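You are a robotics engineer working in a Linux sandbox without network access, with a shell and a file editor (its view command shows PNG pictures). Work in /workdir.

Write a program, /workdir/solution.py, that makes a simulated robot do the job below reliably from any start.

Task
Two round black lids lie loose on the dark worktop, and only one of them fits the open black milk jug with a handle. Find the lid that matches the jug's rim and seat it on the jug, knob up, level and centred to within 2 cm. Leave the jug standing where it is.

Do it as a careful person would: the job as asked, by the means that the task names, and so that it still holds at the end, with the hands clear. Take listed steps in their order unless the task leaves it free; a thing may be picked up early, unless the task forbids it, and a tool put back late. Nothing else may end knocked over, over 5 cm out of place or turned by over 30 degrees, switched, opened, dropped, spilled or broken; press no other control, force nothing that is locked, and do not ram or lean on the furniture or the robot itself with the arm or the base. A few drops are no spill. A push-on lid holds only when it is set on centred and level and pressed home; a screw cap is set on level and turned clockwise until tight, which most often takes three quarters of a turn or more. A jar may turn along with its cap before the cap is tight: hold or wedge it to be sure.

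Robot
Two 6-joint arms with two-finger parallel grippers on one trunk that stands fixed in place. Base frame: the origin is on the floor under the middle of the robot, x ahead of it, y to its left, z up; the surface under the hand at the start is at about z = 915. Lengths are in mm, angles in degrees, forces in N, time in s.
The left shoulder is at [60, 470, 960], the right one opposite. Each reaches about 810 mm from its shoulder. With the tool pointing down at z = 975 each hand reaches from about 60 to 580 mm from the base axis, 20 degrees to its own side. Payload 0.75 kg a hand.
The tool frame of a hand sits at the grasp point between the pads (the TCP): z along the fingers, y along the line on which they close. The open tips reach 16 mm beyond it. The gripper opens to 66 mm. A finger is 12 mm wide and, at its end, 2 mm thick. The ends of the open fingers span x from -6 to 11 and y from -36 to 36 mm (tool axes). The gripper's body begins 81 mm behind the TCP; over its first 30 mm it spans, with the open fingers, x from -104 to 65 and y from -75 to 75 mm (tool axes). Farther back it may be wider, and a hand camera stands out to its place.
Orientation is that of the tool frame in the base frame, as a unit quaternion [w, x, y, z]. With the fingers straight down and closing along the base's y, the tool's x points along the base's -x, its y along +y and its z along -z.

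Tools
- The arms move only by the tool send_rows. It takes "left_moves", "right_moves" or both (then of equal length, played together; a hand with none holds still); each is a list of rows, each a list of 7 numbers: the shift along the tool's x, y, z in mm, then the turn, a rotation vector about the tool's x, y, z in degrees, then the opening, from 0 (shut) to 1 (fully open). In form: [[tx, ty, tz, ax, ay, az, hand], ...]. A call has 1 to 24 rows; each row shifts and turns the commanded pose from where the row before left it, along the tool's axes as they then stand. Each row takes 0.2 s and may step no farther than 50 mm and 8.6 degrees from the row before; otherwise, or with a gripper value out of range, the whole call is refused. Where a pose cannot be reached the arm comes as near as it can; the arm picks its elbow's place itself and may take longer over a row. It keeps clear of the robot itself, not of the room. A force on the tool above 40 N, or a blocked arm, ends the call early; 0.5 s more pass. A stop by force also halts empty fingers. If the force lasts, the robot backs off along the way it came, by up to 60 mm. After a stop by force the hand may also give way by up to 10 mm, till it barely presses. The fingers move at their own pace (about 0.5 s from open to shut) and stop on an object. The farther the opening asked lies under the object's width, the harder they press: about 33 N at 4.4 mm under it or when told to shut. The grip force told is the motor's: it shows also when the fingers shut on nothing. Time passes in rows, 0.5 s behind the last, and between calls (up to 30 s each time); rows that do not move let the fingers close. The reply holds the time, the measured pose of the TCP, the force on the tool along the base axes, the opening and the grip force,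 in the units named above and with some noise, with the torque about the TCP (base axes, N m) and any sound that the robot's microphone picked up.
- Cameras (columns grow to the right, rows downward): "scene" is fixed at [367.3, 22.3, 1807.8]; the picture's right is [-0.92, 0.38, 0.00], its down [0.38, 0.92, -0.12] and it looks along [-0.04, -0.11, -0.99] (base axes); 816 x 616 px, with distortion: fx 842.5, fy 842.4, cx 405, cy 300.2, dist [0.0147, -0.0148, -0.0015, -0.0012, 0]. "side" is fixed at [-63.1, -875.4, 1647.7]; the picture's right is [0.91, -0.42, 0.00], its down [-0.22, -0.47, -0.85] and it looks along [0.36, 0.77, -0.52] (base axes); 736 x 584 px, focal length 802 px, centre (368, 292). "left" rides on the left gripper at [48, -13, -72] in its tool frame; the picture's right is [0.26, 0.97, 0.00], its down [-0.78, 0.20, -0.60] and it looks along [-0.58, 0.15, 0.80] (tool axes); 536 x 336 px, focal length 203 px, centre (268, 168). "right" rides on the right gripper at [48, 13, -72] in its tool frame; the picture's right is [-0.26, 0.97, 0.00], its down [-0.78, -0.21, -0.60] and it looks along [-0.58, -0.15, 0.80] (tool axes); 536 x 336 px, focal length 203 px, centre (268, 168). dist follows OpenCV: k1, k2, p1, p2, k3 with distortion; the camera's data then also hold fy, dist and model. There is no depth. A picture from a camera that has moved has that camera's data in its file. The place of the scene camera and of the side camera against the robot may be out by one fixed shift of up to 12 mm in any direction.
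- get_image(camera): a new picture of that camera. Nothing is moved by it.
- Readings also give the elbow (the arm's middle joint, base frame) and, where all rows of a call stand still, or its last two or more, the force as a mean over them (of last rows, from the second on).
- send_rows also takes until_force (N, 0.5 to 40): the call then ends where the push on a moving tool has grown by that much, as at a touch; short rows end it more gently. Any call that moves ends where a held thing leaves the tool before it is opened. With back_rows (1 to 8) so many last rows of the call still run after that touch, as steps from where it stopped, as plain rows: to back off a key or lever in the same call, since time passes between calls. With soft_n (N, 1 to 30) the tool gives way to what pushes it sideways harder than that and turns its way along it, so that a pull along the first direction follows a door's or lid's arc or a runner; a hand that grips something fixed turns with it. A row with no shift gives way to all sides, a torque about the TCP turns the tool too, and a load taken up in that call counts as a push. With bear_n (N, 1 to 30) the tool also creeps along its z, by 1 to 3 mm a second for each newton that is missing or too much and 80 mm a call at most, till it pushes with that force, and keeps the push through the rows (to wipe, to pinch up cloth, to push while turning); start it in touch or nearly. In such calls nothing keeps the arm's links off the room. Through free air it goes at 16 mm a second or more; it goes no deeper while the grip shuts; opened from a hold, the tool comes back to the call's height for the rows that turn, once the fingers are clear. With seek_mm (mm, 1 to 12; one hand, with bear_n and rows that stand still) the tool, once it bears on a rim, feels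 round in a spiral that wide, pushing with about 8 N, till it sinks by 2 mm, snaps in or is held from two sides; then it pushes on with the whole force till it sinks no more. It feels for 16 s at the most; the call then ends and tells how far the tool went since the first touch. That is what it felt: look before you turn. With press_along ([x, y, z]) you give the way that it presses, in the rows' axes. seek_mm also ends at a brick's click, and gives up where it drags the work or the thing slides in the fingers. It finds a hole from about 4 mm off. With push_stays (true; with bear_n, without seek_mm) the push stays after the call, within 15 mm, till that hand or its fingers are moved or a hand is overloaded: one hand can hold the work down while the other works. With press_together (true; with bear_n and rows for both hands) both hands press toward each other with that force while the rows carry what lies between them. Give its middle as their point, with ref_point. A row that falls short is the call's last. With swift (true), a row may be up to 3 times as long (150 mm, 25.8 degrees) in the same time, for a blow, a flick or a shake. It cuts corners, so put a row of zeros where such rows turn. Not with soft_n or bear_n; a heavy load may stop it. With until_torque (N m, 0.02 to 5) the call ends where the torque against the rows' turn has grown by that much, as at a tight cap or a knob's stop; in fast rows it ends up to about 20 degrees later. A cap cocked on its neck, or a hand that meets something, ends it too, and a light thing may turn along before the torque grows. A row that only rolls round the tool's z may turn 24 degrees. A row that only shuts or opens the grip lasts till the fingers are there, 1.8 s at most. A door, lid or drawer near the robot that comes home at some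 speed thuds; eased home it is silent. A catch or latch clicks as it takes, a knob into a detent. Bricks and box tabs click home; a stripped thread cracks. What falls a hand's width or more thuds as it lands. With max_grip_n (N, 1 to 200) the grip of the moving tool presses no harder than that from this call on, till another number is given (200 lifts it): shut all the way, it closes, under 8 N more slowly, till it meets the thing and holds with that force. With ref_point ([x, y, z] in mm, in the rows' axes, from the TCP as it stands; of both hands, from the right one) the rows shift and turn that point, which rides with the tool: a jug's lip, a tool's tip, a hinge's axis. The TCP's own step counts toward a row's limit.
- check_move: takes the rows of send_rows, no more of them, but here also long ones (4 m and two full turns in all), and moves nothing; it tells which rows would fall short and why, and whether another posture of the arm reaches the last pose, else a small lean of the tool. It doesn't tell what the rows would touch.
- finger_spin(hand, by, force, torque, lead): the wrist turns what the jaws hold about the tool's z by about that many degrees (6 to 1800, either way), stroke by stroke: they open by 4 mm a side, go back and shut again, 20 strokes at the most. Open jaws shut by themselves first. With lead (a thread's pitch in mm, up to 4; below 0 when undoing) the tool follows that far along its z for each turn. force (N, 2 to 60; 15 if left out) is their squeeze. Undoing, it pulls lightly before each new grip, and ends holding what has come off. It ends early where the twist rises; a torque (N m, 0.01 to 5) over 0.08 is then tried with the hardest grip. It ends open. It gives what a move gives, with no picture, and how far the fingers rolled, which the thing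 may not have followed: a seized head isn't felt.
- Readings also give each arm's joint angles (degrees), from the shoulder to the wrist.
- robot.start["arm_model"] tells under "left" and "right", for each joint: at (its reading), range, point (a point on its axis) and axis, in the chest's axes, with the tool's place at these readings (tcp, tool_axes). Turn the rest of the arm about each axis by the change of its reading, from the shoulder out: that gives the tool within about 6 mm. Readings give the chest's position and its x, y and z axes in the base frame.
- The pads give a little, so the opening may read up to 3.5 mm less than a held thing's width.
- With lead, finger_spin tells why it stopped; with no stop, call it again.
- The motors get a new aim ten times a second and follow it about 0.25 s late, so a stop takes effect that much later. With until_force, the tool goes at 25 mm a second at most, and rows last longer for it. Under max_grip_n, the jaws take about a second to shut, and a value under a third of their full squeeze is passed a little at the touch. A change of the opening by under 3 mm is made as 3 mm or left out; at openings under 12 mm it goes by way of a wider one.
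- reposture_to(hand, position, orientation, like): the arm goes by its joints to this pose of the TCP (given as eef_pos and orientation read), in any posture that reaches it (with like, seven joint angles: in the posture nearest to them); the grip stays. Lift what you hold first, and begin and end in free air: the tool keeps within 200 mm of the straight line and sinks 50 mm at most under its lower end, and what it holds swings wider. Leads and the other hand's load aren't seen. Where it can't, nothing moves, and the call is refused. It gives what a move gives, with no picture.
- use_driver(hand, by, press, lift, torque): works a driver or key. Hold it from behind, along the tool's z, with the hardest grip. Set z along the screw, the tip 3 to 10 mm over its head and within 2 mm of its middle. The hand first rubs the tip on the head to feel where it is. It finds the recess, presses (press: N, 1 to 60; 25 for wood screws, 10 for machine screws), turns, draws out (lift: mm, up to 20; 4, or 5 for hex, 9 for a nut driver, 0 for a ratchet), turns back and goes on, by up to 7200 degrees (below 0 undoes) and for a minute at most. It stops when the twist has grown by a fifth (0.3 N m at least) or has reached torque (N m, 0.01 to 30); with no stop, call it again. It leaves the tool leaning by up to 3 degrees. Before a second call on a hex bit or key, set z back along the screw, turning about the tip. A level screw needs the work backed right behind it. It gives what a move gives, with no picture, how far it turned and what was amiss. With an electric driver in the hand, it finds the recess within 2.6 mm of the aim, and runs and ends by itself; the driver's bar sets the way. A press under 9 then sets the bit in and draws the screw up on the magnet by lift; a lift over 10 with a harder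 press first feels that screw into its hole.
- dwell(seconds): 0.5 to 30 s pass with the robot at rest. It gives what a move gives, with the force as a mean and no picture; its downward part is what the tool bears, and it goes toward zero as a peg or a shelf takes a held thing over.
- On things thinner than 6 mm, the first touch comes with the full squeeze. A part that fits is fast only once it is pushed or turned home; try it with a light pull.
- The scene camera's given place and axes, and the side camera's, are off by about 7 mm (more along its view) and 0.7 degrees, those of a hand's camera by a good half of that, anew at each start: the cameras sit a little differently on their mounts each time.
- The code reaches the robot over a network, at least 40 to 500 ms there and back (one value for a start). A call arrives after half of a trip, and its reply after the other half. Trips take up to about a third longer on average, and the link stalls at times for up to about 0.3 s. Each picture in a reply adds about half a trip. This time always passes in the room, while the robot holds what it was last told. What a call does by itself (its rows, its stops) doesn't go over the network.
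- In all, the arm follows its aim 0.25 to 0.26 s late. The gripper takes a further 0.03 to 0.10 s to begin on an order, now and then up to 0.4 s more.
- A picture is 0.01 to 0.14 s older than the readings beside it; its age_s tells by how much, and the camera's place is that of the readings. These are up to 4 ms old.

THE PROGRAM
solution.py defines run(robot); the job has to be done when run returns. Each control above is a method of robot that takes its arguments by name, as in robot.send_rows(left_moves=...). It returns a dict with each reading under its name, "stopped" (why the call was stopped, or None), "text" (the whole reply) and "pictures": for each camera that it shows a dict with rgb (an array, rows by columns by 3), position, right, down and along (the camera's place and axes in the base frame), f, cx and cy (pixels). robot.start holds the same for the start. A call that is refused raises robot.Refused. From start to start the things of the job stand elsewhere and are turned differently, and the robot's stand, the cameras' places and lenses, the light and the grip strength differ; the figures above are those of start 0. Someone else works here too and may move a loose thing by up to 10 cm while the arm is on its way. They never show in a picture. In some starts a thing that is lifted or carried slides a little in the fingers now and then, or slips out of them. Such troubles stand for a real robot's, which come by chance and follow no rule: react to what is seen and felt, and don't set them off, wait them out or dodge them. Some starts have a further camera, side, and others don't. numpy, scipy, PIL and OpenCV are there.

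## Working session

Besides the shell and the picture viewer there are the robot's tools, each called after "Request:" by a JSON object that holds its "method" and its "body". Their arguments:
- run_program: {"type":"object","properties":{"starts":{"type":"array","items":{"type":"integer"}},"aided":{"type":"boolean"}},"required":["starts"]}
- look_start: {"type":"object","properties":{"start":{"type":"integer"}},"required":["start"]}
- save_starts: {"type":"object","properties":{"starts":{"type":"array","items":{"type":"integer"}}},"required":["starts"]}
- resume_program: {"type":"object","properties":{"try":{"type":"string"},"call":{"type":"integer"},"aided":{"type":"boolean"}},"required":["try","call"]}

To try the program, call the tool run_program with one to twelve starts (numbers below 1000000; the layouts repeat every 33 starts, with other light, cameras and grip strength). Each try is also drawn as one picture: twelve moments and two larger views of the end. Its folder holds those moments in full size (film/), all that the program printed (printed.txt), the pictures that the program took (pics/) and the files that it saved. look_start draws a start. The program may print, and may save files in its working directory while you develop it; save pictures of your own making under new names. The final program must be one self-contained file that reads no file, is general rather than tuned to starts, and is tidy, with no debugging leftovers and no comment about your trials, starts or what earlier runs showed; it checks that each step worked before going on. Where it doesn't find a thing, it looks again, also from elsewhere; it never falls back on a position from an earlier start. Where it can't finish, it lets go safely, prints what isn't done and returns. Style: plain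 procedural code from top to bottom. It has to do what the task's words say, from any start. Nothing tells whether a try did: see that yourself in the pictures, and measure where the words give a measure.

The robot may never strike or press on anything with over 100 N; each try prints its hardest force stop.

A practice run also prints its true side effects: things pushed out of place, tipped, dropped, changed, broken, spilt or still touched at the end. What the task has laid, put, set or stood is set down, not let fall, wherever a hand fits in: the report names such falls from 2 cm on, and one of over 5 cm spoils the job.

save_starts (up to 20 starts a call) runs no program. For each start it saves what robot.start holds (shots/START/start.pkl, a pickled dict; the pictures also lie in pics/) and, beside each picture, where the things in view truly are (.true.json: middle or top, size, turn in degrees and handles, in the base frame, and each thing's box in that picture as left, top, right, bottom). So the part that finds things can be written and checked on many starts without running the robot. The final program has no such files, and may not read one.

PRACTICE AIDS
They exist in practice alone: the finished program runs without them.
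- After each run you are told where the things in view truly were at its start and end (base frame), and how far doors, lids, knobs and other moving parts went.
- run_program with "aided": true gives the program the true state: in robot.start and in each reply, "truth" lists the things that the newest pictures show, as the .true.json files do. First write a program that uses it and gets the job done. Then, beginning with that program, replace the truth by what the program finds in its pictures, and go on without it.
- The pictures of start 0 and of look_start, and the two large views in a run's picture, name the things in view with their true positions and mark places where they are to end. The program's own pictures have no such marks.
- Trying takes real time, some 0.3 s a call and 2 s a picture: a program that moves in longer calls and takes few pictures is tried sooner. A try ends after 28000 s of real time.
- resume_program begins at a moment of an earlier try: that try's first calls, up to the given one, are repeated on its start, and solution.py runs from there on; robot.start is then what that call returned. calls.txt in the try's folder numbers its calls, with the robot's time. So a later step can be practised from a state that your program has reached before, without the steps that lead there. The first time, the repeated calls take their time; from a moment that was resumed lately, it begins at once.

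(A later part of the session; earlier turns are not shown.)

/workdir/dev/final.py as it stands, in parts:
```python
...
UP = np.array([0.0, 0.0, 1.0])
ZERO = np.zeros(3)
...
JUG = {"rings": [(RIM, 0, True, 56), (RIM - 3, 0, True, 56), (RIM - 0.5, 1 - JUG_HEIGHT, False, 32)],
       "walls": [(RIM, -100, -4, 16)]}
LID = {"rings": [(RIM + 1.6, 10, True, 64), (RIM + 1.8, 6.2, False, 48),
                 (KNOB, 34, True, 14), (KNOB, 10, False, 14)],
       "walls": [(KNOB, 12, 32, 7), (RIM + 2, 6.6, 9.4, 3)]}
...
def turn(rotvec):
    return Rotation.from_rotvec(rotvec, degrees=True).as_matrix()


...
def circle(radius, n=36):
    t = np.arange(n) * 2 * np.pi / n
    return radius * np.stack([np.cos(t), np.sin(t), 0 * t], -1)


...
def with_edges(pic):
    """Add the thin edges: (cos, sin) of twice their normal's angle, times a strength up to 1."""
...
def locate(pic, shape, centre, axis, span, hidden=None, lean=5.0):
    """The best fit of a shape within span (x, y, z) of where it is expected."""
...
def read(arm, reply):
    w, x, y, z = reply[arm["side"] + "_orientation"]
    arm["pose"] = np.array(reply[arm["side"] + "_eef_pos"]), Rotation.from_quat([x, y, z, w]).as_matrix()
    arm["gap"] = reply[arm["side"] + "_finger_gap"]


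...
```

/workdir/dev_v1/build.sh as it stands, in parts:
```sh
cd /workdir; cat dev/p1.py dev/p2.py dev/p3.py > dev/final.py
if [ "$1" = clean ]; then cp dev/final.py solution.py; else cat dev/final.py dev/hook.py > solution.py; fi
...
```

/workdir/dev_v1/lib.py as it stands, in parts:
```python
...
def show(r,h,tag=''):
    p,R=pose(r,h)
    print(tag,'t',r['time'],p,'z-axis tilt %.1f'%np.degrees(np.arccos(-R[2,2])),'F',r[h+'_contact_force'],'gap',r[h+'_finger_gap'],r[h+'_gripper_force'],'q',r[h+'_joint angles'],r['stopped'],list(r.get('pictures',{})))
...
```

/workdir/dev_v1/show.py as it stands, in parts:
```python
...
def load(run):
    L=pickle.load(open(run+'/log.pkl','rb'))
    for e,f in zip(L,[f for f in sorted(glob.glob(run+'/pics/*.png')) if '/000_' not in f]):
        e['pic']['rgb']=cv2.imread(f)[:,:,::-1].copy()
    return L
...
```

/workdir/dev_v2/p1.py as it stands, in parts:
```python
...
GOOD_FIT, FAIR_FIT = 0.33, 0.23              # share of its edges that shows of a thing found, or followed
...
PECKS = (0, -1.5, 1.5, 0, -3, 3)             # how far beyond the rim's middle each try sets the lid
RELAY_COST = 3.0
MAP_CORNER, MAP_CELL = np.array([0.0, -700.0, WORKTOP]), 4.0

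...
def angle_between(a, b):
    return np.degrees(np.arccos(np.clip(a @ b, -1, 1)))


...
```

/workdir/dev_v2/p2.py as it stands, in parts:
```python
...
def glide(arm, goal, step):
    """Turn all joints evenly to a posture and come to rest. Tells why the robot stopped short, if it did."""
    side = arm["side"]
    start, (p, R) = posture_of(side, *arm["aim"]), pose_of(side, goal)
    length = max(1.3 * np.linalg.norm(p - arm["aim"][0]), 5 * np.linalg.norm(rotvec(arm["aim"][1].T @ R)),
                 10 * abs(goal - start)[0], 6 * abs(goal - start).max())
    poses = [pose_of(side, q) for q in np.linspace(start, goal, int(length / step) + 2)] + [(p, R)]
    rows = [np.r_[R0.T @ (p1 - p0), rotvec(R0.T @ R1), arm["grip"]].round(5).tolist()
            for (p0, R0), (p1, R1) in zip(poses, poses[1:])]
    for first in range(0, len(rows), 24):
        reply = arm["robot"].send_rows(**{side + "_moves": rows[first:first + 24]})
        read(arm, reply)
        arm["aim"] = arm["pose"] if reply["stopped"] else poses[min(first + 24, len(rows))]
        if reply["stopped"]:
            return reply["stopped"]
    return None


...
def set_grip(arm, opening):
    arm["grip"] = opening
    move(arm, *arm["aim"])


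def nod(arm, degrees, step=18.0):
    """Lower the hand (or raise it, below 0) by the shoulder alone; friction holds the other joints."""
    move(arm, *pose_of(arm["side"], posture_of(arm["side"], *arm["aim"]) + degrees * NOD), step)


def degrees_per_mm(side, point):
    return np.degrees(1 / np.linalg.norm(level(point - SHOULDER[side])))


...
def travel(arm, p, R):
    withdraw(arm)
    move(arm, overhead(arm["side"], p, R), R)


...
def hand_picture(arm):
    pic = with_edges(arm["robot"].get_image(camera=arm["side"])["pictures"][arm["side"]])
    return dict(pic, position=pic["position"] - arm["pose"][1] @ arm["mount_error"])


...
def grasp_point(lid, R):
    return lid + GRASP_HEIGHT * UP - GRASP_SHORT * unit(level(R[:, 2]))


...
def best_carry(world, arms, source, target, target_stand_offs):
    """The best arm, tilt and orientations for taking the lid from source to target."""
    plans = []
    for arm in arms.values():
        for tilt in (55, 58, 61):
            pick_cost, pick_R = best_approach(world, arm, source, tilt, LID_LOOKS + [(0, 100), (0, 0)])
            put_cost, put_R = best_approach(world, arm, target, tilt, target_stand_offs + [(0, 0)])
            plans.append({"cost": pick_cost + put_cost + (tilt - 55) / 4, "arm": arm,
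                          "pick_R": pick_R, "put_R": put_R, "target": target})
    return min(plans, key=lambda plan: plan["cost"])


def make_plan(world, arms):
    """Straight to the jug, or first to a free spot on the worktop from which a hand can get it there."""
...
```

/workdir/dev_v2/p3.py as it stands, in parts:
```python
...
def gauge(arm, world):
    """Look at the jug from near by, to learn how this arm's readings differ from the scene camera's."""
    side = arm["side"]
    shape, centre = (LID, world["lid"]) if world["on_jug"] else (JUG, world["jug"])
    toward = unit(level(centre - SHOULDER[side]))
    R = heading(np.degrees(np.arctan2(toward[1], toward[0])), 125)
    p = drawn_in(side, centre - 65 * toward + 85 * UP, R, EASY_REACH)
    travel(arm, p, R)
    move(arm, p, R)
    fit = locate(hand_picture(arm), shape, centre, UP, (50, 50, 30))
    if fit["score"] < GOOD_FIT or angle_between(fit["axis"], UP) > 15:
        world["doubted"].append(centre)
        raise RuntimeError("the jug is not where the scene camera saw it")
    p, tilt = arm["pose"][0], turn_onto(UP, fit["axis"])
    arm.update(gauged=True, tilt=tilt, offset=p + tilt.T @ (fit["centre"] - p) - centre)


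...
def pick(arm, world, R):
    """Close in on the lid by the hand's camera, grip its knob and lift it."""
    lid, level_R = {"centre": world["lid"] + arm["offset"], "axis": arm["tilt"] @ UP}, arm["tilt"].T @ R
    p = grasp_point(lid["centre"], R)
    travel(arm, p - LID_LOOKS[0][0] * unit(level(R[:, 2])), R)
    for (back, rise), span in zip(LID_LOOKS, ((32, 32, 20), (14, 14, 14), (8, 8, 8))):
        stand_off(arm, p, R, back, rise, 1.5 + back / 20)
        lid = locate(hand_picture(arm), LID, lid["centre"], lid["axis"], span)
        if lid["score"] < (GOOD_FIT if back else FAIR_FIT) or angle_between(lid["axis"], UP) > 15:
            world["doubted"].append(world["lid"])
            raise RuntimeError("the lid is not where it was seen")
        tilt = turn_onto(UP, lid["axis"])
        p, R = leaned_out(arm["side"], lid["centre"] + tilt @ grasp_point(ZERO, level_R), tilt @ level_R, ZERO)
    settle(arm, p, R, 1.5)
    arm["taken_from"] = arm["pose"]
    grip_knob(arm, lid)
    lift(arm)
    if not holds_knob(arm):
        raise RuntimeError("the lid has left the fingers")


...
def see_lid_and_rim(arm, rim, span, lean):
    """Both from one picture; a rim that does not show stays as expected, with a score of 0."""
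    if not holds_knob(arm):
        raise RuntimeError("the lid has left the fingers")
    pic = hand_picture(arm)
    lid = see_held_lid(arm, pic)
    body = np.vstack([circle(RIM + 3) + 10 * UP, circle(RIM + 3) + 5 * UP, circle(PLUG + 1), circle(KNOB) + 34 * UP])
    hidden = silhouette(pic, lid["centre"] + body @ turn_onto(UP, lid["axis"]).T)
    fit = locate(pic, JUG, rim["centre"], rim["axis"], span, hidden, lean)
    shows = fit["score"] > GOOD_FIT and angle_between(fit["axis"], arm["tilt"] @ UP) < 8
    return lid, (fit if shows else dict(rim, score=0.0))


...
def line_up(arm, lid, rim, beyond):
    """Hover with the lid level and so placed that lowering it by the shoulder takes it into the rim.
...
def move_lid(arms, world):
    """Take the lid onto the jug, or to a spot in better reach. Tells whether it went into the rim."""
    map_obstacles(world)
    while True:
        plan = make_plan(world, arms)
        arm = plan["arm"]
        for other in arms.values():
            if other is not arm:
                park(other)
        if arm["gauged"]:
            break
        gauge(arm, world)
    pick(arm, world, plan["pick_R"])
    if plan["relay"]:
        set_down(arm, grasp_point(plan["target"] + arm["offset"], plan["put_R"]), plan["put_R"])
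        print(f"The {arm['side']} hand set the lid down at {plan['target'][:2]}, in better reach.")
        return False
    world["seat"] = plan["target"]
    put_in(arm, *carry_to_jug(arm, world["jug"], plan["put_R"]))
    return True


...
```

View /tmp/a.png

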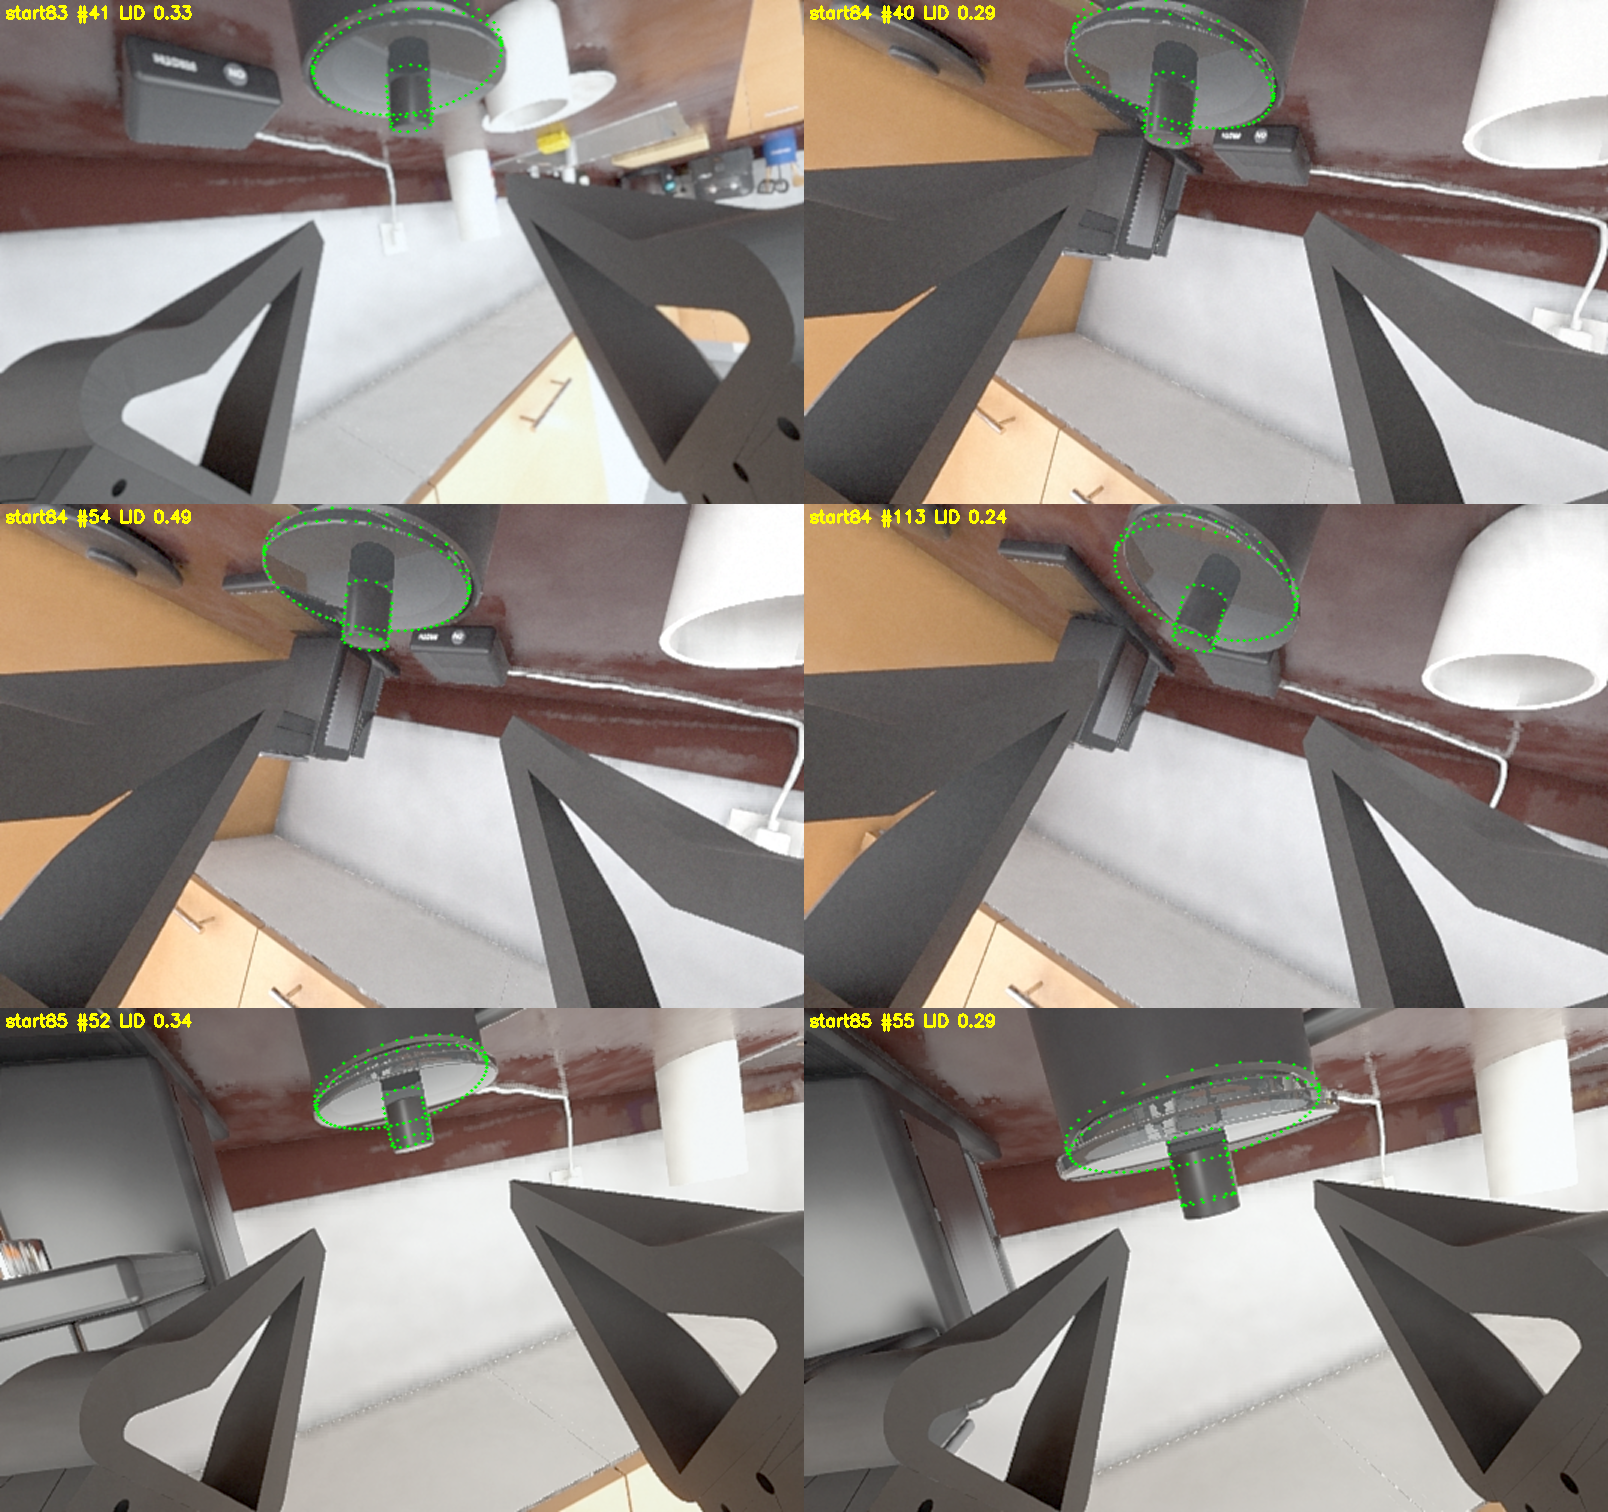

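```bash
cd /workdir; cat > dev/t_cock.py <<'EOF'
exec(open('/workdir/dev/show.py').read().split("if __name__")[0])
import time
np.set_printoptions(precision=1, suppress=True, linewidth=200)
for run in ('020_start83','020_start84','020_start85'):
    L=load('runs/'+run); print(run)
    last=None
    for e in L:
        l=e['truth'].get('frother lid')
        if e['cam']=='scene' or not l or abs(l['centre'][2]-1040)>1.5 or len(e['fits'])!=1: continue
        pic=with_edges(e['pic']); f0=e['fits'][0][1]
        c=f0['centre']*(1,1,0)+(4,-4,1021); t=time.time()
        fits=[locate(pic,LID,c,turn(k)@UP,(20,20,16)) for k in [ZERO,*circle(7,6)]]
        b=max(fits,key=lambda f:f['score'])
        j=locate(pic,JUG,c+6*UP,UP,(50,50,30))
        print(e['n'],e['cam'],'old',f"{f0['score']:.2f}",'new',b['centre'],np.degrees(b['axis'][:2]),np.array([f['score'] for f in fits]).round(2).tolist(),'true',l['centre'],l['tilt'],'| jug',j['centre'],np.degrees(j['axis'][:2]),f"{j['score']:.2f} {time.time()-t:.1f}s")
EOF
python3 dev/t_cock.py
```

```text
020_start83
41 right old 0.33 new [ 482.9   72.3 1018.7] [ 8.6 -5.3] [0.34, 0.37, 0.49, 0.28, 0.23, 0.19, 0.22] true [486.0, 69.0, 1040.0] 9 | jug [ 492.5   71.6 1017.3] [0.3 1. ] 0.27 1.0s
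48 right old 0.26 new [ 482.9   72.5 1018.8] [ 8.7 -5.3] [0.26, 0.29, 0.49, 0.28, 0.2, 0.17, 0.3] true [486.0, 69.0, 1040.0] 9 | jug [ 464.6   53.1 1040.2] [ 6.  -3.3] 0.29 1.0s
55 right old 0.29 new [ 483.3   72.1 1018.9] [ 8.6 -5.3] [0.46, 0.41, 0.47, 0.47, 0.22, 0.18, 0.22] true [486.0, 69.0, 1040.0] 9 | jug [ 494.2   71.8 1018.1] [1.8 0.9] 0.25 1.0s
62 right old 0.27 new [ 483.    72.2 1018.7] [ 8.7 -5.4] [0.26, 0.31, 0.47, 0.3, 0.24, 0.19, 0.24] true [486.0, 69.0, 1040.0] 9 | jug [ 490.2   67.6 1020.1] [ 1.7 -0.5] 0.32 0.9s
69 right old 0.32 new [ 483.    72.4 1018.9] [ 8.5 -5.2] [0.49, 0.41, 0.49, 0.31, 0.24, 0.18, 0.25] true [486.0, 69.0, 1040.0] 9 | jug [ 490.7   68.8 1019.7] [ 1.3 -0.1] 0.30 1.0s
76 right old 0.29 new [ 483.3   72.7 1018.8] [ 8.7 -5.4] [0.28, 0.32, 0.49, 0.47, 0.21, 0.22, 0.27] true [486.0, 69.0, 1040.0] 9 | jug [ 491.6   70.6 1018.8] [ 0.8 -1.1] 0.30 1.0s
83 right old 0.30 new [ 483.3   72.3 1018.9] [ 8.7 -5.4] [0.3, 0.38, 0.49, 0.33, 0.2, 0.19, 0.2] true [486.0, 69.0, 1040.0] 9 | jug [ 490.3   67.6 1020.2] [ 1.8 -0.3] 0.31 1.0s
90 right old 0.30 new [ 482.9   72.1 1018.9] [ 8.8 -5.1] [0.36, 0.47, 0.47, 0.48, 0.19, 0.19, 0.21] true [486.0, 69.0, 1040.0] 9 | jug [ 491.1   71.4 1019.5] [ 0.5 -0.7] 0.27 0.9s
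97 right old 0.24 new [ 483.    72.1 1019. ] [ 8.6 -5.2] [0.36, 0.38, 0.49, 0.49, 0.2, 0.2, 0.21] true [486.0, 69.0, 1040.0] 9 | jug [ 492.7   71.  1017.8] [ 0.6 -0.3] 0.29 1.0s
020_start84
40 left old 0.29 new [ 515.6  103.5 1026.8] [4.1 5. ] [0.44, 0.28, 0.28, 0.44, 0.43, 0.43, 0.31] true [519.0, 112.0, 1040.0] 9 | jug [ 512.   113.6 1036.1] [0.8 1.6] 0.32 1.0s
47 left old 0.30 new [ 515.4  103.3 1026.6] [4.  4.7] [0.48, 0.31, 0.34, 0.47, 0.46, 0.34, 0.27] true [519.0, 112.0, 1040.0] 9 | jug [ 515.   109.8 1033.5] [-0.7  2.4] 0.30 1.0s
54 left old 0.49 new [ 515.9  103.3 1026.5] [3.9 5.1] [0.49, 0.25, 0.33, 0.49, 0.48, 0.44, 0.28] true [519.0, 112.0, 1040.0] 9 | jug [ 508.   113.4 1038.3] [ 1.4 -1.5] 0.27 1.0s
59 left old 0.51 new [ 515.3  102.5 1028.7] [3.8 5.7] [0.51, 0.3, 0.37, 0.51, 0.51, 0.33, 0.3] true [519.0, 112.0, 1040.0] 9 | jug [ 524.6  106.6 1030.3] [ 3.3 -1.6] 0.31 1.0s
61 left old 0.47 new [ 513.3  101.8 1028. ] [4.6 4.9] [0.29, 0.18, 0.27, 0.47, 0.36, 0.27, 0.2] true [519.0, 112.0, 1040.0] 9 | jug [ 523.6  107.1 1030.4] [ 3. -0.] 0.26 1.0s
64 left old 0.45 new [ 513.6  101.6 1026.8] [4.3 5.2] [0.23, 0.19, 0.21, 0.44, 0.35, 0.24, 0.23] true [519.0, 112.0, 1040.0] 9 | jug [ 509.5  105.1 1034.8] [0.7 0.3] 0.26 1.1s
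113 left old 0.24 new [ 527.1  111.5 1027.4] [-5.7 -3.8] [0.46, 0.45, 0.34, 0.32, 0.37, 0.44, 0.47] true [526.0, 118.0, 1040.0] 5 | jug [ 522.5  109.7 1034.5] [-0.9  1.7] 0.28 0.9s
120 left old 0.26 new [ 526.3  111.6 1027.7] [-5.5 -3.8] [0.5, 0.49, 0.32, 0.3, 0.43, 0.49, 0.49] true [526.0, 118.0, 1040.0] 5 | jug [ 521.4  109.  1034.7] [-2.   1.1] 0.34 0.9s
127 left old 0.29 new [ 526.9  111.2 1027.5] [-5.6 -3.6] [0.49, 0.46, 0.29, 0.26, 0.27, 0.5, 0.5] true [526.0, 118.0, 1040.0] 5 | jug [ 514.2  118.  1044.5] [-4.4 -3.9] 0.37 1.0s
134 left old 0.34 new [ 526.8  111.4 1027.8] [-6.  -3.6] [0.52, 0.51, 0.32, 0.33, 0.41, 0.51, 0.51] true [526.0, 118.0, 1040.0] 5 | jug [ 520.9  110.1 1033.4] [-0.7  2.3] 0.32 0.9s
137 left old 0.48 new [ 522.  108. 1028.] [-5.6 -3.4] [0.28, 0.31, 0.26, 0.19, 0.24, 0.3, 0.48] true [526.0, 118.0, 1040.0] 5 | jug [ 525.9  104.7 1027.5] [ 0.1 -1.4] 0.18 1.1s
139 left old 0.37 new [ 521.7  107.9 1027.6] [-5.5 -3.5] [0.28, 0.27, 0.2, 0.13, 0.17, 0.3, 0.36] true [526.0, 118.0, 1040.0] 5 | jug [ 574.6  152.8 1056.2] [ 2.5 -0.3] 0.60 1.1s
162 left old 0.25 new [ 529.3  112.8 1029.5] [-7.2 -3.6] [0.44, 0.37, 0.3, 0.23, 0.27, 0.43, 0.43] true [529.0, 119.0, 1040.0] 7 | jug [ 527.2  107.8 1034.3] [-3.8  1.1] 0.29 0.9s
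169 left old 0.34 new [ 530.2  112.4 1028.6] [-8.2 -3.6] [0.42, 0.36, 0.29, 0.27, 0.39, 0.44, 0.44] true [529.0, 119.0, 1040.0] 7 | jug [ 525.6  108.1 1031.5] [-0.2  0.3] 0.26 0.9s
172 left old 0.44 new [ 525.9  109.4 1028.9] [-8.1 -3.6] [0.28, 0.26, 0.21, 0.21, 0.21, 0.36, 0.44] true [529.0, 119.0, 1040.0] 7 | jug [ 526.   105.3 1028.8] [ 1.6 -0.1] 0.21 1.1s
175 left old 0.39 new [ 524.9  108.5 1028. ] [-8.  -3.7] [0.15, 0.26, 0.18, 0.15, 0.2, 0.18, 0.39] true [529.0, 119.0, 1040.0] 7 | jug [ 576.   152.9 1053.7] [ 2.4 -0.2] 0.69 1.1s
191 left old 0.35 new [ 517.7  108.8 1026.7] [3.7 3. ] [0.31, 0.2, 0.22, 0.33, 0.31, 0.15, 0.16] true [523.0, 117.0, 1041.0] 6 | jug [ 523.6  104.8 1026.2] [-0.4 -1.8] 0.16 1.0s
020_start85
52 right old 0.34 new [ 620.2   -0.1 1025.8] [7.5 0.8] [0.34, 0.33, 0.37, 0.46, 0.32, 0.3, 0.28] true [624.0, -4.0, 1040.0] 8 | jug [ 626.2    0.8 1029.6] [-1.  -2.2] 0.29 0.9s
55 right old 0.29 new [ 629.    -2.5 1022.1] [9.4 1.6] [0.29, 0.23, 0.35, 0.36, 0.29, 0.26, 0.26] true [624.0, -4.0, 1040.0] 8 | jug [ 632.5    1.2 1025.2] [1.  0.7] 0.27 1.1s
62 right old 0.31 new [ 620.1   -0.  1025.8] [7.7 1.1] [0.31, 0.34, 0.42, 0.46, 0.28, 0.28, 0.31] true [624.0, -4.0, 1040.0] 8 | jug [ 621.6   -2.7 1032. ] [-0.1  1.5] 0.27 0.9s
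69 right old 0.35 new [ 619.7   -0.2 1026. ] [8.  1.1] [0.35, 0.34, 0.42, 0.47, 0.29, 0.28, 0.35] true [624.0, -4.0, 1040.0] 8 | jug [ 628.1    2.  1029. ] [-0.9 -1.6] 0.29 1.0s
72 right old 0.37 new [ 620.1   -1.7 1024.4] [9.8 1.7] [0.37, 0.27, 0.31, 0.41, 0.24, 0.25, 0.33] true [624.0, -4.0, 1040.0] 8 | jug [ 628.3    1.1 1028.4] [-0.2 -0.5] 0.32 1.0s
75 right old 0.33 new [ 621.1   -1.5 1024.6] [ 3.9 -0. ] [0.35, 0.25, 0.31, 0.34, 0.21, 0.2, 0.27] true [624.0, -4.0, 1040.0] 8 | jug [ 639.7    0.2 1022.5] [0.7 1.4] 0.27 1.1s
```

```bash
cd /workdir; python3 - <<'EOF'
import re
def sub(f,a,b):
    s=open(f).read(); assert s.count(a)==1,(f,a,s.count(a)); open(f,'w').write(s.replace(a,b))
sub('dev/p1.py','''RELAY_COST = 3.0
''','''COCKED = 7.0                                 # the lean of a lid that has one side on the rim's edge
RELAY_COST = 3.0
''')
sub('dev/p2.py','''    for arm in arms.values():
        for tilt in (55, 58, 61):''','''    for arm in arms:
        for tilt in (55, 58, 61):''')
sub('dev/p3.py','''    side = arm["side"]
    shape, centre = (LID, world["lid"]) if world["on_jug"] else (JUG, world["jug"])
''','''    side, centre = arm["side"], world["jug"]
''')
sub('dev/p3.py','locate(hand_picture(arm), shape, centre, UP, (50, 50, 30))','locate(hand_picture(arm), JUG, centre, UP, (50, 50, 30))')
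sub('dev/p3.py','''    p = grasp_point(lid["centre"], R)
    travel(''','''    p = grasp_point(lid["centre"], R)
    leans = [ZERO, *circle(COCKED, 6)] if world["on_jug"] else [ZERO]
    travel(''')
sub('dev/p3.py','''        lid = locate(hand_picture(arm), LID, lid["centre"], lid["axis"], span)
        if lid["score"] < (GOOD_FIT if back else FAIR_FIT) or angle_between(lid["axis"], UP) > 15:''','''        pic = hand_picture(arm)
        fits = [locate(pic, LID, lid["centre"], turn(lean) @ lid["axis"], span) for lean in leans]
        lid = max(fits, key=lambda fit: fit["score"])
        if lid["score"] < (GOOD_FIT if back else FAIR_FIT) or angle_between(lid["axis"], arm["tilt"] @ UP) > 15:''')
sub('dev/p3.py','''        plan = make_plan(world, arms)
''','''        plan = make_plan(world, [world["carrier"]] if world["on_jug"] else arms.values())
''')
sub('dev/p3.py','''        if arm["gauged"]:
            break''','''        if arm["gauged"] or world["on_jug"]:
            break''')
sub('dev/p3.py','''    world["seat"] = plan["target"]
''','''    world.update(seat=plan["target"], carrier=arm)
''')
EOF
cat > dev/force_rim.py <<'EOF'

# ---- forced path: first put leaves the lid on the rim
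_put_in = put_in
_first = [True]
def put_in(arm, lid, rim):
    if not _first[0]:
        return _put_in(arm, lid, rim)
    _first[0] = False
    lid, rim = line_up(arm, lid, rim, -9 if int(abs(rim["centre"][0])) % 2 else 8)
    drop = (lid["centre"] - rim["centre"]) @ rim["axis"] + 2
    nod(arm, drop * degrees_per_mm(arm["side"], arm["pose"][0]), 5.0)
    set_grip(arm, 1.0)
    raise RuntimeError("FORCED")
EOF
sh dev/build.sh; cat dev/force_rim.py >> solution.py
```

```text
799 dev/final.py
```

Request:
{"method": "run_program", "body": {"starts": [83,84,85,86,87], "aided": true}}

```text
start 83: the program ran to its end; ended at 347 s after 283 calls; force stops 1, the hardest at 40 N; side effects: none; picture: runs/021_start83/film.png
truly, at the start (base frame, mm): frother lid middle [374.0, -177.0, 932.0], turned -11.0 degrees; frother jug middle [500.0, 85.0, 970.0], turned 67.0 degrees; frother whisk middle [492.0, 66.0, 929.0], turned to 0.0 degrees (shut 0.0, open 360.0); blender lid middle [460.0, -360.0, 934.0], turned 0.0 degrees; capsule lid middle [628.0, -200.0, 1147.0], turned to -0.0 degrees (shut 0.0, open 100.0); used mug middle [523.0, 291.0, 961.0], turned 40.0 degrees; dishwasher rinse button middle [348.0, 310.0, 830.0], slid to -0.0 (shut 0.0, open 2.0); dishwasher wash button middle [348.0, 360.0, 830.0], slid to -0.0 (shut 0.0, open 2.0); capsule coffee machine middle [708.0, -200.0, 1027.0], turned -90.0 degrees; short coffee button middle [730.0, -174.0, 1142.0], slid to -0.0 (shut 0.0, open 2.0); long coffee button middle [730.0, -226.0, 1142.0], slid to -0.0 (shut 0.0, open 2.0)
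truly, at the end (base frame, mm): frother lid middle [489.0, 63.0, 1040.0], turned 21.0 degrees; frother jug middle [501.0, 83.0, 970.0], turned 69.0 degrees; blender lid middle [460.0, -360.0, 934.0], turned 0.0 degrees; dishwasher wash button middle [348.0, 360.0, 830.0], slid to -0.0 (shut 0.0, open 2.0); dishwasher rinse button middle [348.0, 310.0, 830.0], slid to -0.0 (shut 0.0, open 2.0); used mug middle [523.0, 291.0, 961.0], turned 40.0 degrees
truly, parts that move: frother whisk turns from 0 (shut) to 360 (open) degrees: 0 at the start, 0 to 0 on the way, -0 at the end; capsule lid turns from 0 (shut) to 100 (open) degrees: -0 at the start, -0 to -0 on the way, -0 at the end; dishwasher rinse button slides from 0 (shut) to 2 (open) mm: -0 at the start, -0 to -0 on the way, -0 at the end; dishwasher wash button slides from 0 (shut) to 2 (open) mm: -0 at the start, -0 to -0 on the way, -0 at the end; short coffee button slides from 0 (shut) to 2 (open) mm: -0 at the start, -0 to -0 on the way, -0 at the end; long coffee button slides from 0 (shut) to 2 (open) mm: -0 at the start, -0 to -0 on the way, -0 at the end; frother button slides from 0 (shut) to 2 (open) mm: -0 at the start, -0 to -0 on the way, -0 at the end
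plan left t 55 cost 0.0  az -65 el 46 -> az -37 el 78
lined up 39 calls h 11.3 miss [-6.4  4.8] tilt 0.3 0.35 0.39 slid 2
Looking again, as FORCED.
plan left t 55 cost 0.1  az -37 el 80 -> az -37 el 78
lined up 9 calls h 13.1 miss [ 0.5 -0.7] tilt 0.5 0.38 0.00 slid 0
depth 104 -13.1 tilt 0.6 (1042.0, 0)
lined up 23 calls h 12.6 miss [-1.6  0.3] tilt 0.5 0.37 0.00 slid -0
depth 129 -12.9 tilt 0.8 (1042.0, 0)
lined up 2 calls h 12.6 miss [ 2.1 -0.8] tilt 0.5 0.38 0.00 slid 0
depth 133 -13.4 tilt 0.9 (1043.0, 1)
lined up 24 calls h 12.4 miss [-0.8 -0.1] tilt 0.4 0.38 0.00 slid 0
depth 159 -12.4 tilt 0.4 (1042.0, 0)
lined up 37 calls h 12.5 miss [-1.5  1.8] tilt 0.4 0.36 0.00 slid 0
depth 198 -12.5 tilt 0.4 (1042.0, 0)
lined up 20 calls h 11.9 miss [ 2.2 -2. ] tilt 0.4 0.35 0.00 slid 0
STOPPED 219 left in row  : the force on the tool passed its limit at 40  el 74.60000000000001
depth 221 -11.9 tilt 0.4 (1042.0, 0)
Looking again, as the lid does not go into the rim.
plan left t 55 cost 0.1  az -37 el 79 -> az -37 el 78
lined up 3 calls h 11.4 miss [-0.5  0.3] tilt 0.9 0.39 0.00 slid -0
depth 266 1.4 tilt 1.0 (1043.0, 2)
depth 268 1.6 tilt 1.2 (1042.0, 0)
lined up 6 calls h 12.6 miss [-0.6  0.8] tilt 0.8 0.39 0.00 slid 0
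depth 277 2.6 tilt 0.2 (1042.0, 2)
depth 279 2.2 tilt 0.8 (1042.0, 1)
The lid is seated on the jug.
time 347.1 calls 283 pics 46 stops 1

start 84: the program ran to its end; ended at 310 s after 118 calls; force stops 0; side effects: none; picture: runs/021_start84/film.png
truly, at the start (base frame, mm): frother lid middle [485.0, -200.0, 932.0], turned -116.0 degrees; frother jug middle [507.0, 104.0, 970.0], turned -144.0 degrees; frother whisk middle [524.0, 116.0, 929.0], turned to 0.0 degrees (shut 0.0, open 360.0); blender lid middle [560.0, -360.0, 934.0], turned 0.0 degrees; capsule lid middle [728.0, -200.0, 1147.0], turned to -0.0 degrees (shut 0.0, open 100.0); used mug middle [623.0, 291.0, 961.0], turned 40.0 degrees
truly, at the end (base frame, mm): frother lid middle [519.0, 112.0, 1040.0], turned -83.0 degrees; frother jug middle [507.0, 104.0, 970.0], turned -144.0 degrees
truly, parts that move: frother whisk turns from 0 (shut) to 360 (open) degrees: 0 at the start, 0 to 0 on the way, -0 at the end; capsule lid turns from 0 (shut) to 100 (open) degrees: -0 at the start, -0 to -0 on the way, -0 at the end; frother button slides from 0 (shut) to 2 (open) mm: -0 at the start, -0 to -0 on the way, -0 at the end; pot cupboard right door turns from 0 (shut) to 88 (open) degrees: 0 at the start, 0 to 0 on the way, 0 at the end
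plan right t 61 cost 3.7  az 18 el 110 -> az 53 el 20
lined up 6 calls h 10.0 miss [-5.1 -6.5] tilt 1.4 0.38 0.52 slid -0
Looking again, as FORCED.
plan right t 61 cost 5.1  az 53 el 24 -> az 53 el 20
Looking again, as [ 523.  107. 1050.] is out of the right hand's reach.
plan right t 61 cost 5.1  az 53 el 23 -> az 53 el 20
Looking again, as [ 523.  107. 1051.] is out of the right hand's reach.
plan right t 61 cost 5.0  az 53 el 24 -> az 53 el 20
Looking again, as [ 527.  110. 1050.] is out of the right hand's reach.
plan right t 61 cost 5.0  az 53 el 24 -> az 53 el 20
Looking again, as [ 523.  107. 1051.] is out of the right hand's reach.
plan right t 61 cost 5.0  az 53 el 24 -> az 53 el 20
Looking again, as [ 530.  113. 1050.] is out of the right hand's reach.
plan right t 61 cost 5.1  az 53 el 23 -> az 53 el 20
Looking again, as [ 523.  107. 1051.] is out of the right hand's reach.
plan right t 61 cost 5.0  az 53 el 24 -> az 53 el 20
Looking again, as [ 523.  107. 1051.] is out of the right hand's reach.
plan right t 61 cost 5.1  az 53 el 24 -> az 53 el 20
Looking again, as [ 523.  107. 1051.] is out of the right hand's reach.
plan right t 61 cost 5.1  az 53 el 23 -> az 53 el 20
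Looking again, as [ 523.  106. 1051.] is out of the right hand's reach.
Not done: the lid is not seated on the jug.
time 309.5 calls 118 pics 32 stops 0

start 85: the program ran to its end; ended at 229 s after 126 calls; force stops 3, the hardest at 40 N; side effects: none; picture: runs/021_start85/film.png
truly, at the start (base frame, mm): frother lid middle [459.0, -205.0, 932.0], turned 106.0 degrees; frother jug middle [617.0, 13.0, 970.0], turned 130.0 degrees; blender lid middle [510.0, -360.0, 934.0], turned 0.0 degrees; capsule lid middle [678.0, -200.0, 1147.0], turned to -0.0 degrees (shut 0.0, open 100.0); used mug middle [573.0, 291.0, 961.0], turned 40.0 degrees; dishwasher rinse button middle [398.0, 310.0, 830.0], slid to -0.0 (shut 0.0, open 2.0); frother whisk middle [630.0, -3.0, 929.0], turned to 0.0 degrees (shut 0.0, open 360.0); dishwasher wash button middle [398.0, 360.0, 830.0], slid to -0.0 (shut 0.0, open 2.0)
truly, at the end (base frame, mm): frother lid middle [628.0, -2.0, 1036.0], turned 103.0 degrees; frother jug middle [617.0, 13.0, 970.0], turned 130.0 degrees; dishwasher wash button middle [398.0, 360.0, 830.0], slid to -0.0 (shut 0.0, open 2.0); blender lid middle [510.0, -360.0, 934.0], turned 0.0 degrees; dishwasher rinse button middle [398.0, 310.0, 830.0], slid to -0.0 (shut 0.0, open 2.0)
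truly, parts that move: capsule lid turns from 0 (shut) to 100 (open) degrees: -0 at the start, -0 to -0 on the way, -0 at the end; dishwasher rinse button slides from 0 (shut) to 2 (open) mm: -0 at the start, -0 to -0 on the way, -0 at the end; frother whisk turns from 0 (shut) to 360 (open) degrees: 0 at the start, 0 to 0 on the way, 0 at the end; dishwasher wash button slides from 0 (shut) to 2 (open) mm: -0 at the start, -0 to -0 on the way, -0 at the end; short coffee button slides from 0 (shut) to 2 (open) mm: -0 at the start, -0 to -0 on the way, -0 at the end; long coffee button slides from 0 (shut) to 2 (open) mm: -0 at the start, -0 to -0 on the way, -0 at the end; frother button slides from 0 (shut) to 2 (open) mm: -0 at the start, -0 to -0 on the way, -0 at the end; pot cupboard right door turns from 0 (shut) to 88 (open) degrees: 0 at the start, 0 to 0 on the way, 0 at the end
plan right t 61 cost 3.8  az 18 el 116 -> az 23 el 23
lined up 11 calls h 11.8 miss [-8.2 -3.4] tilt 1.2 0.46 0.52 slid -1
Looking again, as FORCED.
plan right t 61 cost 5.0  az 24 el 26 -> az 23 el 23
Looking again, as the lid is not where it was seen.
plan right t 61 cost 5.0  az 24 el 26 -> az 23 el 23
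Looking again, as [ 621.   -2. 1052.] is out of the right hand's reach.
plan right t 61 cost 5.0  az 24 el 27 -> az 23 el 23
lined up 22 calls h 8.8 miss [-0.7 -0.7] tilt 0.2 0.39 0.47 slid -5
depth 120 9.2 tilt 1.1 (1037.0, 2)
depth 122 5.3 tilt 0.2 (1036.0, 0)
The lid is seated on the jug.
time 229.0 calls 126 pics 26 stops 3

start 86: the program ran to its end; ended at 227 s after 111 calls; force stops 14, the hardest at 40 N; side effects: none; picture: runs/021_start86/film.png
truly, at the start (base frame, mm): frother lid middle [457.0, -104.0, 932.0], turned 18.0 degrees; frother jug middle [631.0, 9.0, 970.0], turned 19.0 degrees; blender lid middle [510.0, -360.0, 934.0], turned 0.0 degrees; capsule lid middle [678.0, -200.0, 1147.0], turned to -0.0 degrees (shut 0.0, open 100.0); frother whisk middle [611.0, 2.0, 929.0], turned to 0.0 degrees (shut 0.0, open 360.0); used mug middle [573.0, 291.0, 961.0], turned 40.0 degrees; dishwasher rinse button middle [398.0, 310.0, 830.0], slid to -0.0 (shut 0.0, open 2.0); dishwasher wash button middle [398.0, 360.0, 830.0], slid to -0.0 (shut 0.0, open 2.0)
truly, at the end (base frame, mm): frother lid middle [612.0, 1.0, 1036.0], turned 42.0 degrees; frother jug middle [631.0, 9.0, 970.0], turned 19.0 degrees; blender lid middle [510.0, -360.0, 934.0], turned 0.0 degrees
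truly, parts that move: capsule lid turns from 0 (shut) to 100 (open) degrees: -0 at the start, -0 to -0 on the way, -0 at the end; frother whisk turns from 0 (shut) to 360 (open) degrees: 0 at the start, 0 to 0 on the way, -0 at the end; dishwasher rinse button slides from 0 (shut) to 2 (open) mm: -0 at the start, -0 to -0 on the way, -0 at the end; dishwasher wash button slides from 0 (shut) to 2 (open) mm: -0 at the start, -0 to -0 on the way, -0 at the end; frother button slides from 0 (shut) to 2 (open) mm: -0 at the start, -0 to -0 on the way, -0 at the end; short coffee button slides from 0 (shut) to 2 (open) mm: -0 at the start, -0 to -0 on the way, -0 at the end; long coffee button slides from 0 (shut) to 2 (open) mm: -0 at the start, -0 to -0 on the way, -0 at the end; pot cupboard left door turns from 0 (shut) to 88 (open) degrees: 0 at the start, 0 to 0 on the way, 0 at the end
plan left t 55 cost 0.7  az -64 el 57 -> az -42 el 30
lined up 25 calls h 13.8 miss [ 5.7 -6.1] tilt 2.3 0.42 0.49 slid -4
Looking again, as FORCED.
plan left t 58 cost 1.4  az -42 el 35 -> az -42 el 35
lined up 24 calls h 7.8 miss [0.4 0.2] tilt 0.5 0.37 0.57 slid 0
depth 105 3.5 tilt 0.8 (1037.0, 1)
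depth 107 4.7 tilt 0.5 (1036.0, 0)
The lid is seated on the jug.
time 226.1 calls 111 pics 20 stops 14

start 87: the program ran to its end; ended at 118 s after 66 calls; force stops 0; side effects: none; picture: runs/021_start87/film.png
truly, at the start (base frame, mm): frother lid middle [496.0, -45.0, 932.0], turned 95.0 degrees; frother jug middle [432.0, 112.0, 970.0], turned 137.0 degrees; frother whisk middle [447.0, 98.0, 929.0], turned to 0.0 degrees (shut 0.0, open 360.0); used mug middle [473.0, 291.0, 961.0], turned 40.0 degrees; capsule lid middle [578.0, -200.0, 1147.0], turned to -0.0 degrees (shut 0.0, open 100.0); dishwasher rinse button middle [298.0, 310.0, 830.0], slid to -0.0 (shut 0.0, open 2.0); blender lid middle [410.0, -360.0, 934.0], turned 0.0 degrees; dishwasher wash button middle [298.0, 360.0, 830.0], slid to -0.0 (shut 0.0, open 2.0); short coffee button middle [680.0, -174.0, 1142.0], slid to -0.0 (shut 0.0, open 2.0); capsule coffee machine middle [658.0, -200.0, 1027.0], turned -90.0 degrees; frother button middle [623.0, 55.0, 935.0], slid to -0.0 (shut 0.0, open 2.0); long coffee button middle [680.0, -226.0, 1142.0], slid to -0.0 (shut 0.0, open 2.0)
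truly, at the end (base frame, mm): frother lid middle [448.0, 99.0, 1036.0], turned 153.0 degrees; frother jug middle [432.0, 112.0, 970.0], turned 138.0 degrees; blender lid middle [410.0, -360.0, 934.0], turned 0.0 degrees; dishwasher wash button middle [298.0, 360.0, 830.0], slid to -0.0 (shut 0.0, open 2.0); dishwasher rinse button middle [298.0, 310.0, 830.0], slid to -0.0 (shut 0.0, open 2.0); used mug middle [473.0, 291.0, 961.0], turned 40.0 degrees; used plate middle [520.0, 500.0, 927.0], turned 40.0 degrees
truly, parts that move: frother whisk turns from 0 (shut) to 360 (open) degrees: 0 at the start, 0 to 0 on the way, -0 at the end; capsule lid turns from 0 (shut) to 100 (open) degrees: -0 at the start, -0 to -0 on the way, -0 at the end; dishwasher rinse button slides from 0 (shut) to 2 (open) mm: -0 at the start, -0 to -0 on the way, -0 at the end; dishwasher wash button slides from 0 (shut) to 2 (open) mm: -0 at the start, -0 to -0 on the way, -0 at the end; short coffee button slides from 0 (shut) to 2 (open) mm: -0 at the start, -0 to -0 on the way, -0 at the end; frother button slides from 0 (shut) to 2 (open) mm: -0 at the start, -0 to -0 on the way, -0 at the end; long coffee button slides from 0 (shut) to 2 (open) mm: -0 at the start, -0 to -0 on the way, -0 at the end
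plan right t 55 cost 1.9  az 6 el 68 -> az 58 el 48
lined up 3 calls h 11.6 miss [5.  6.4] tilt 0.9 0.39 0.54 slid 2
Looking again, as FORCED.
plan right t 55 cost 0.1  az 50 el 43 -> az 58 el 48
lined up 3 calls h 10.6 miss [-0.2 -0.2] tilt 1.3 0.40 0.38 slid -2
depth 60 2.5 tilt 1.9 (1038.0, 2)
depth 62 5.2 tilt 0.6 (1036.0, 0)
The lid is seated on the jug.
time 117.4 calls 66 pics 16 stops 0
```

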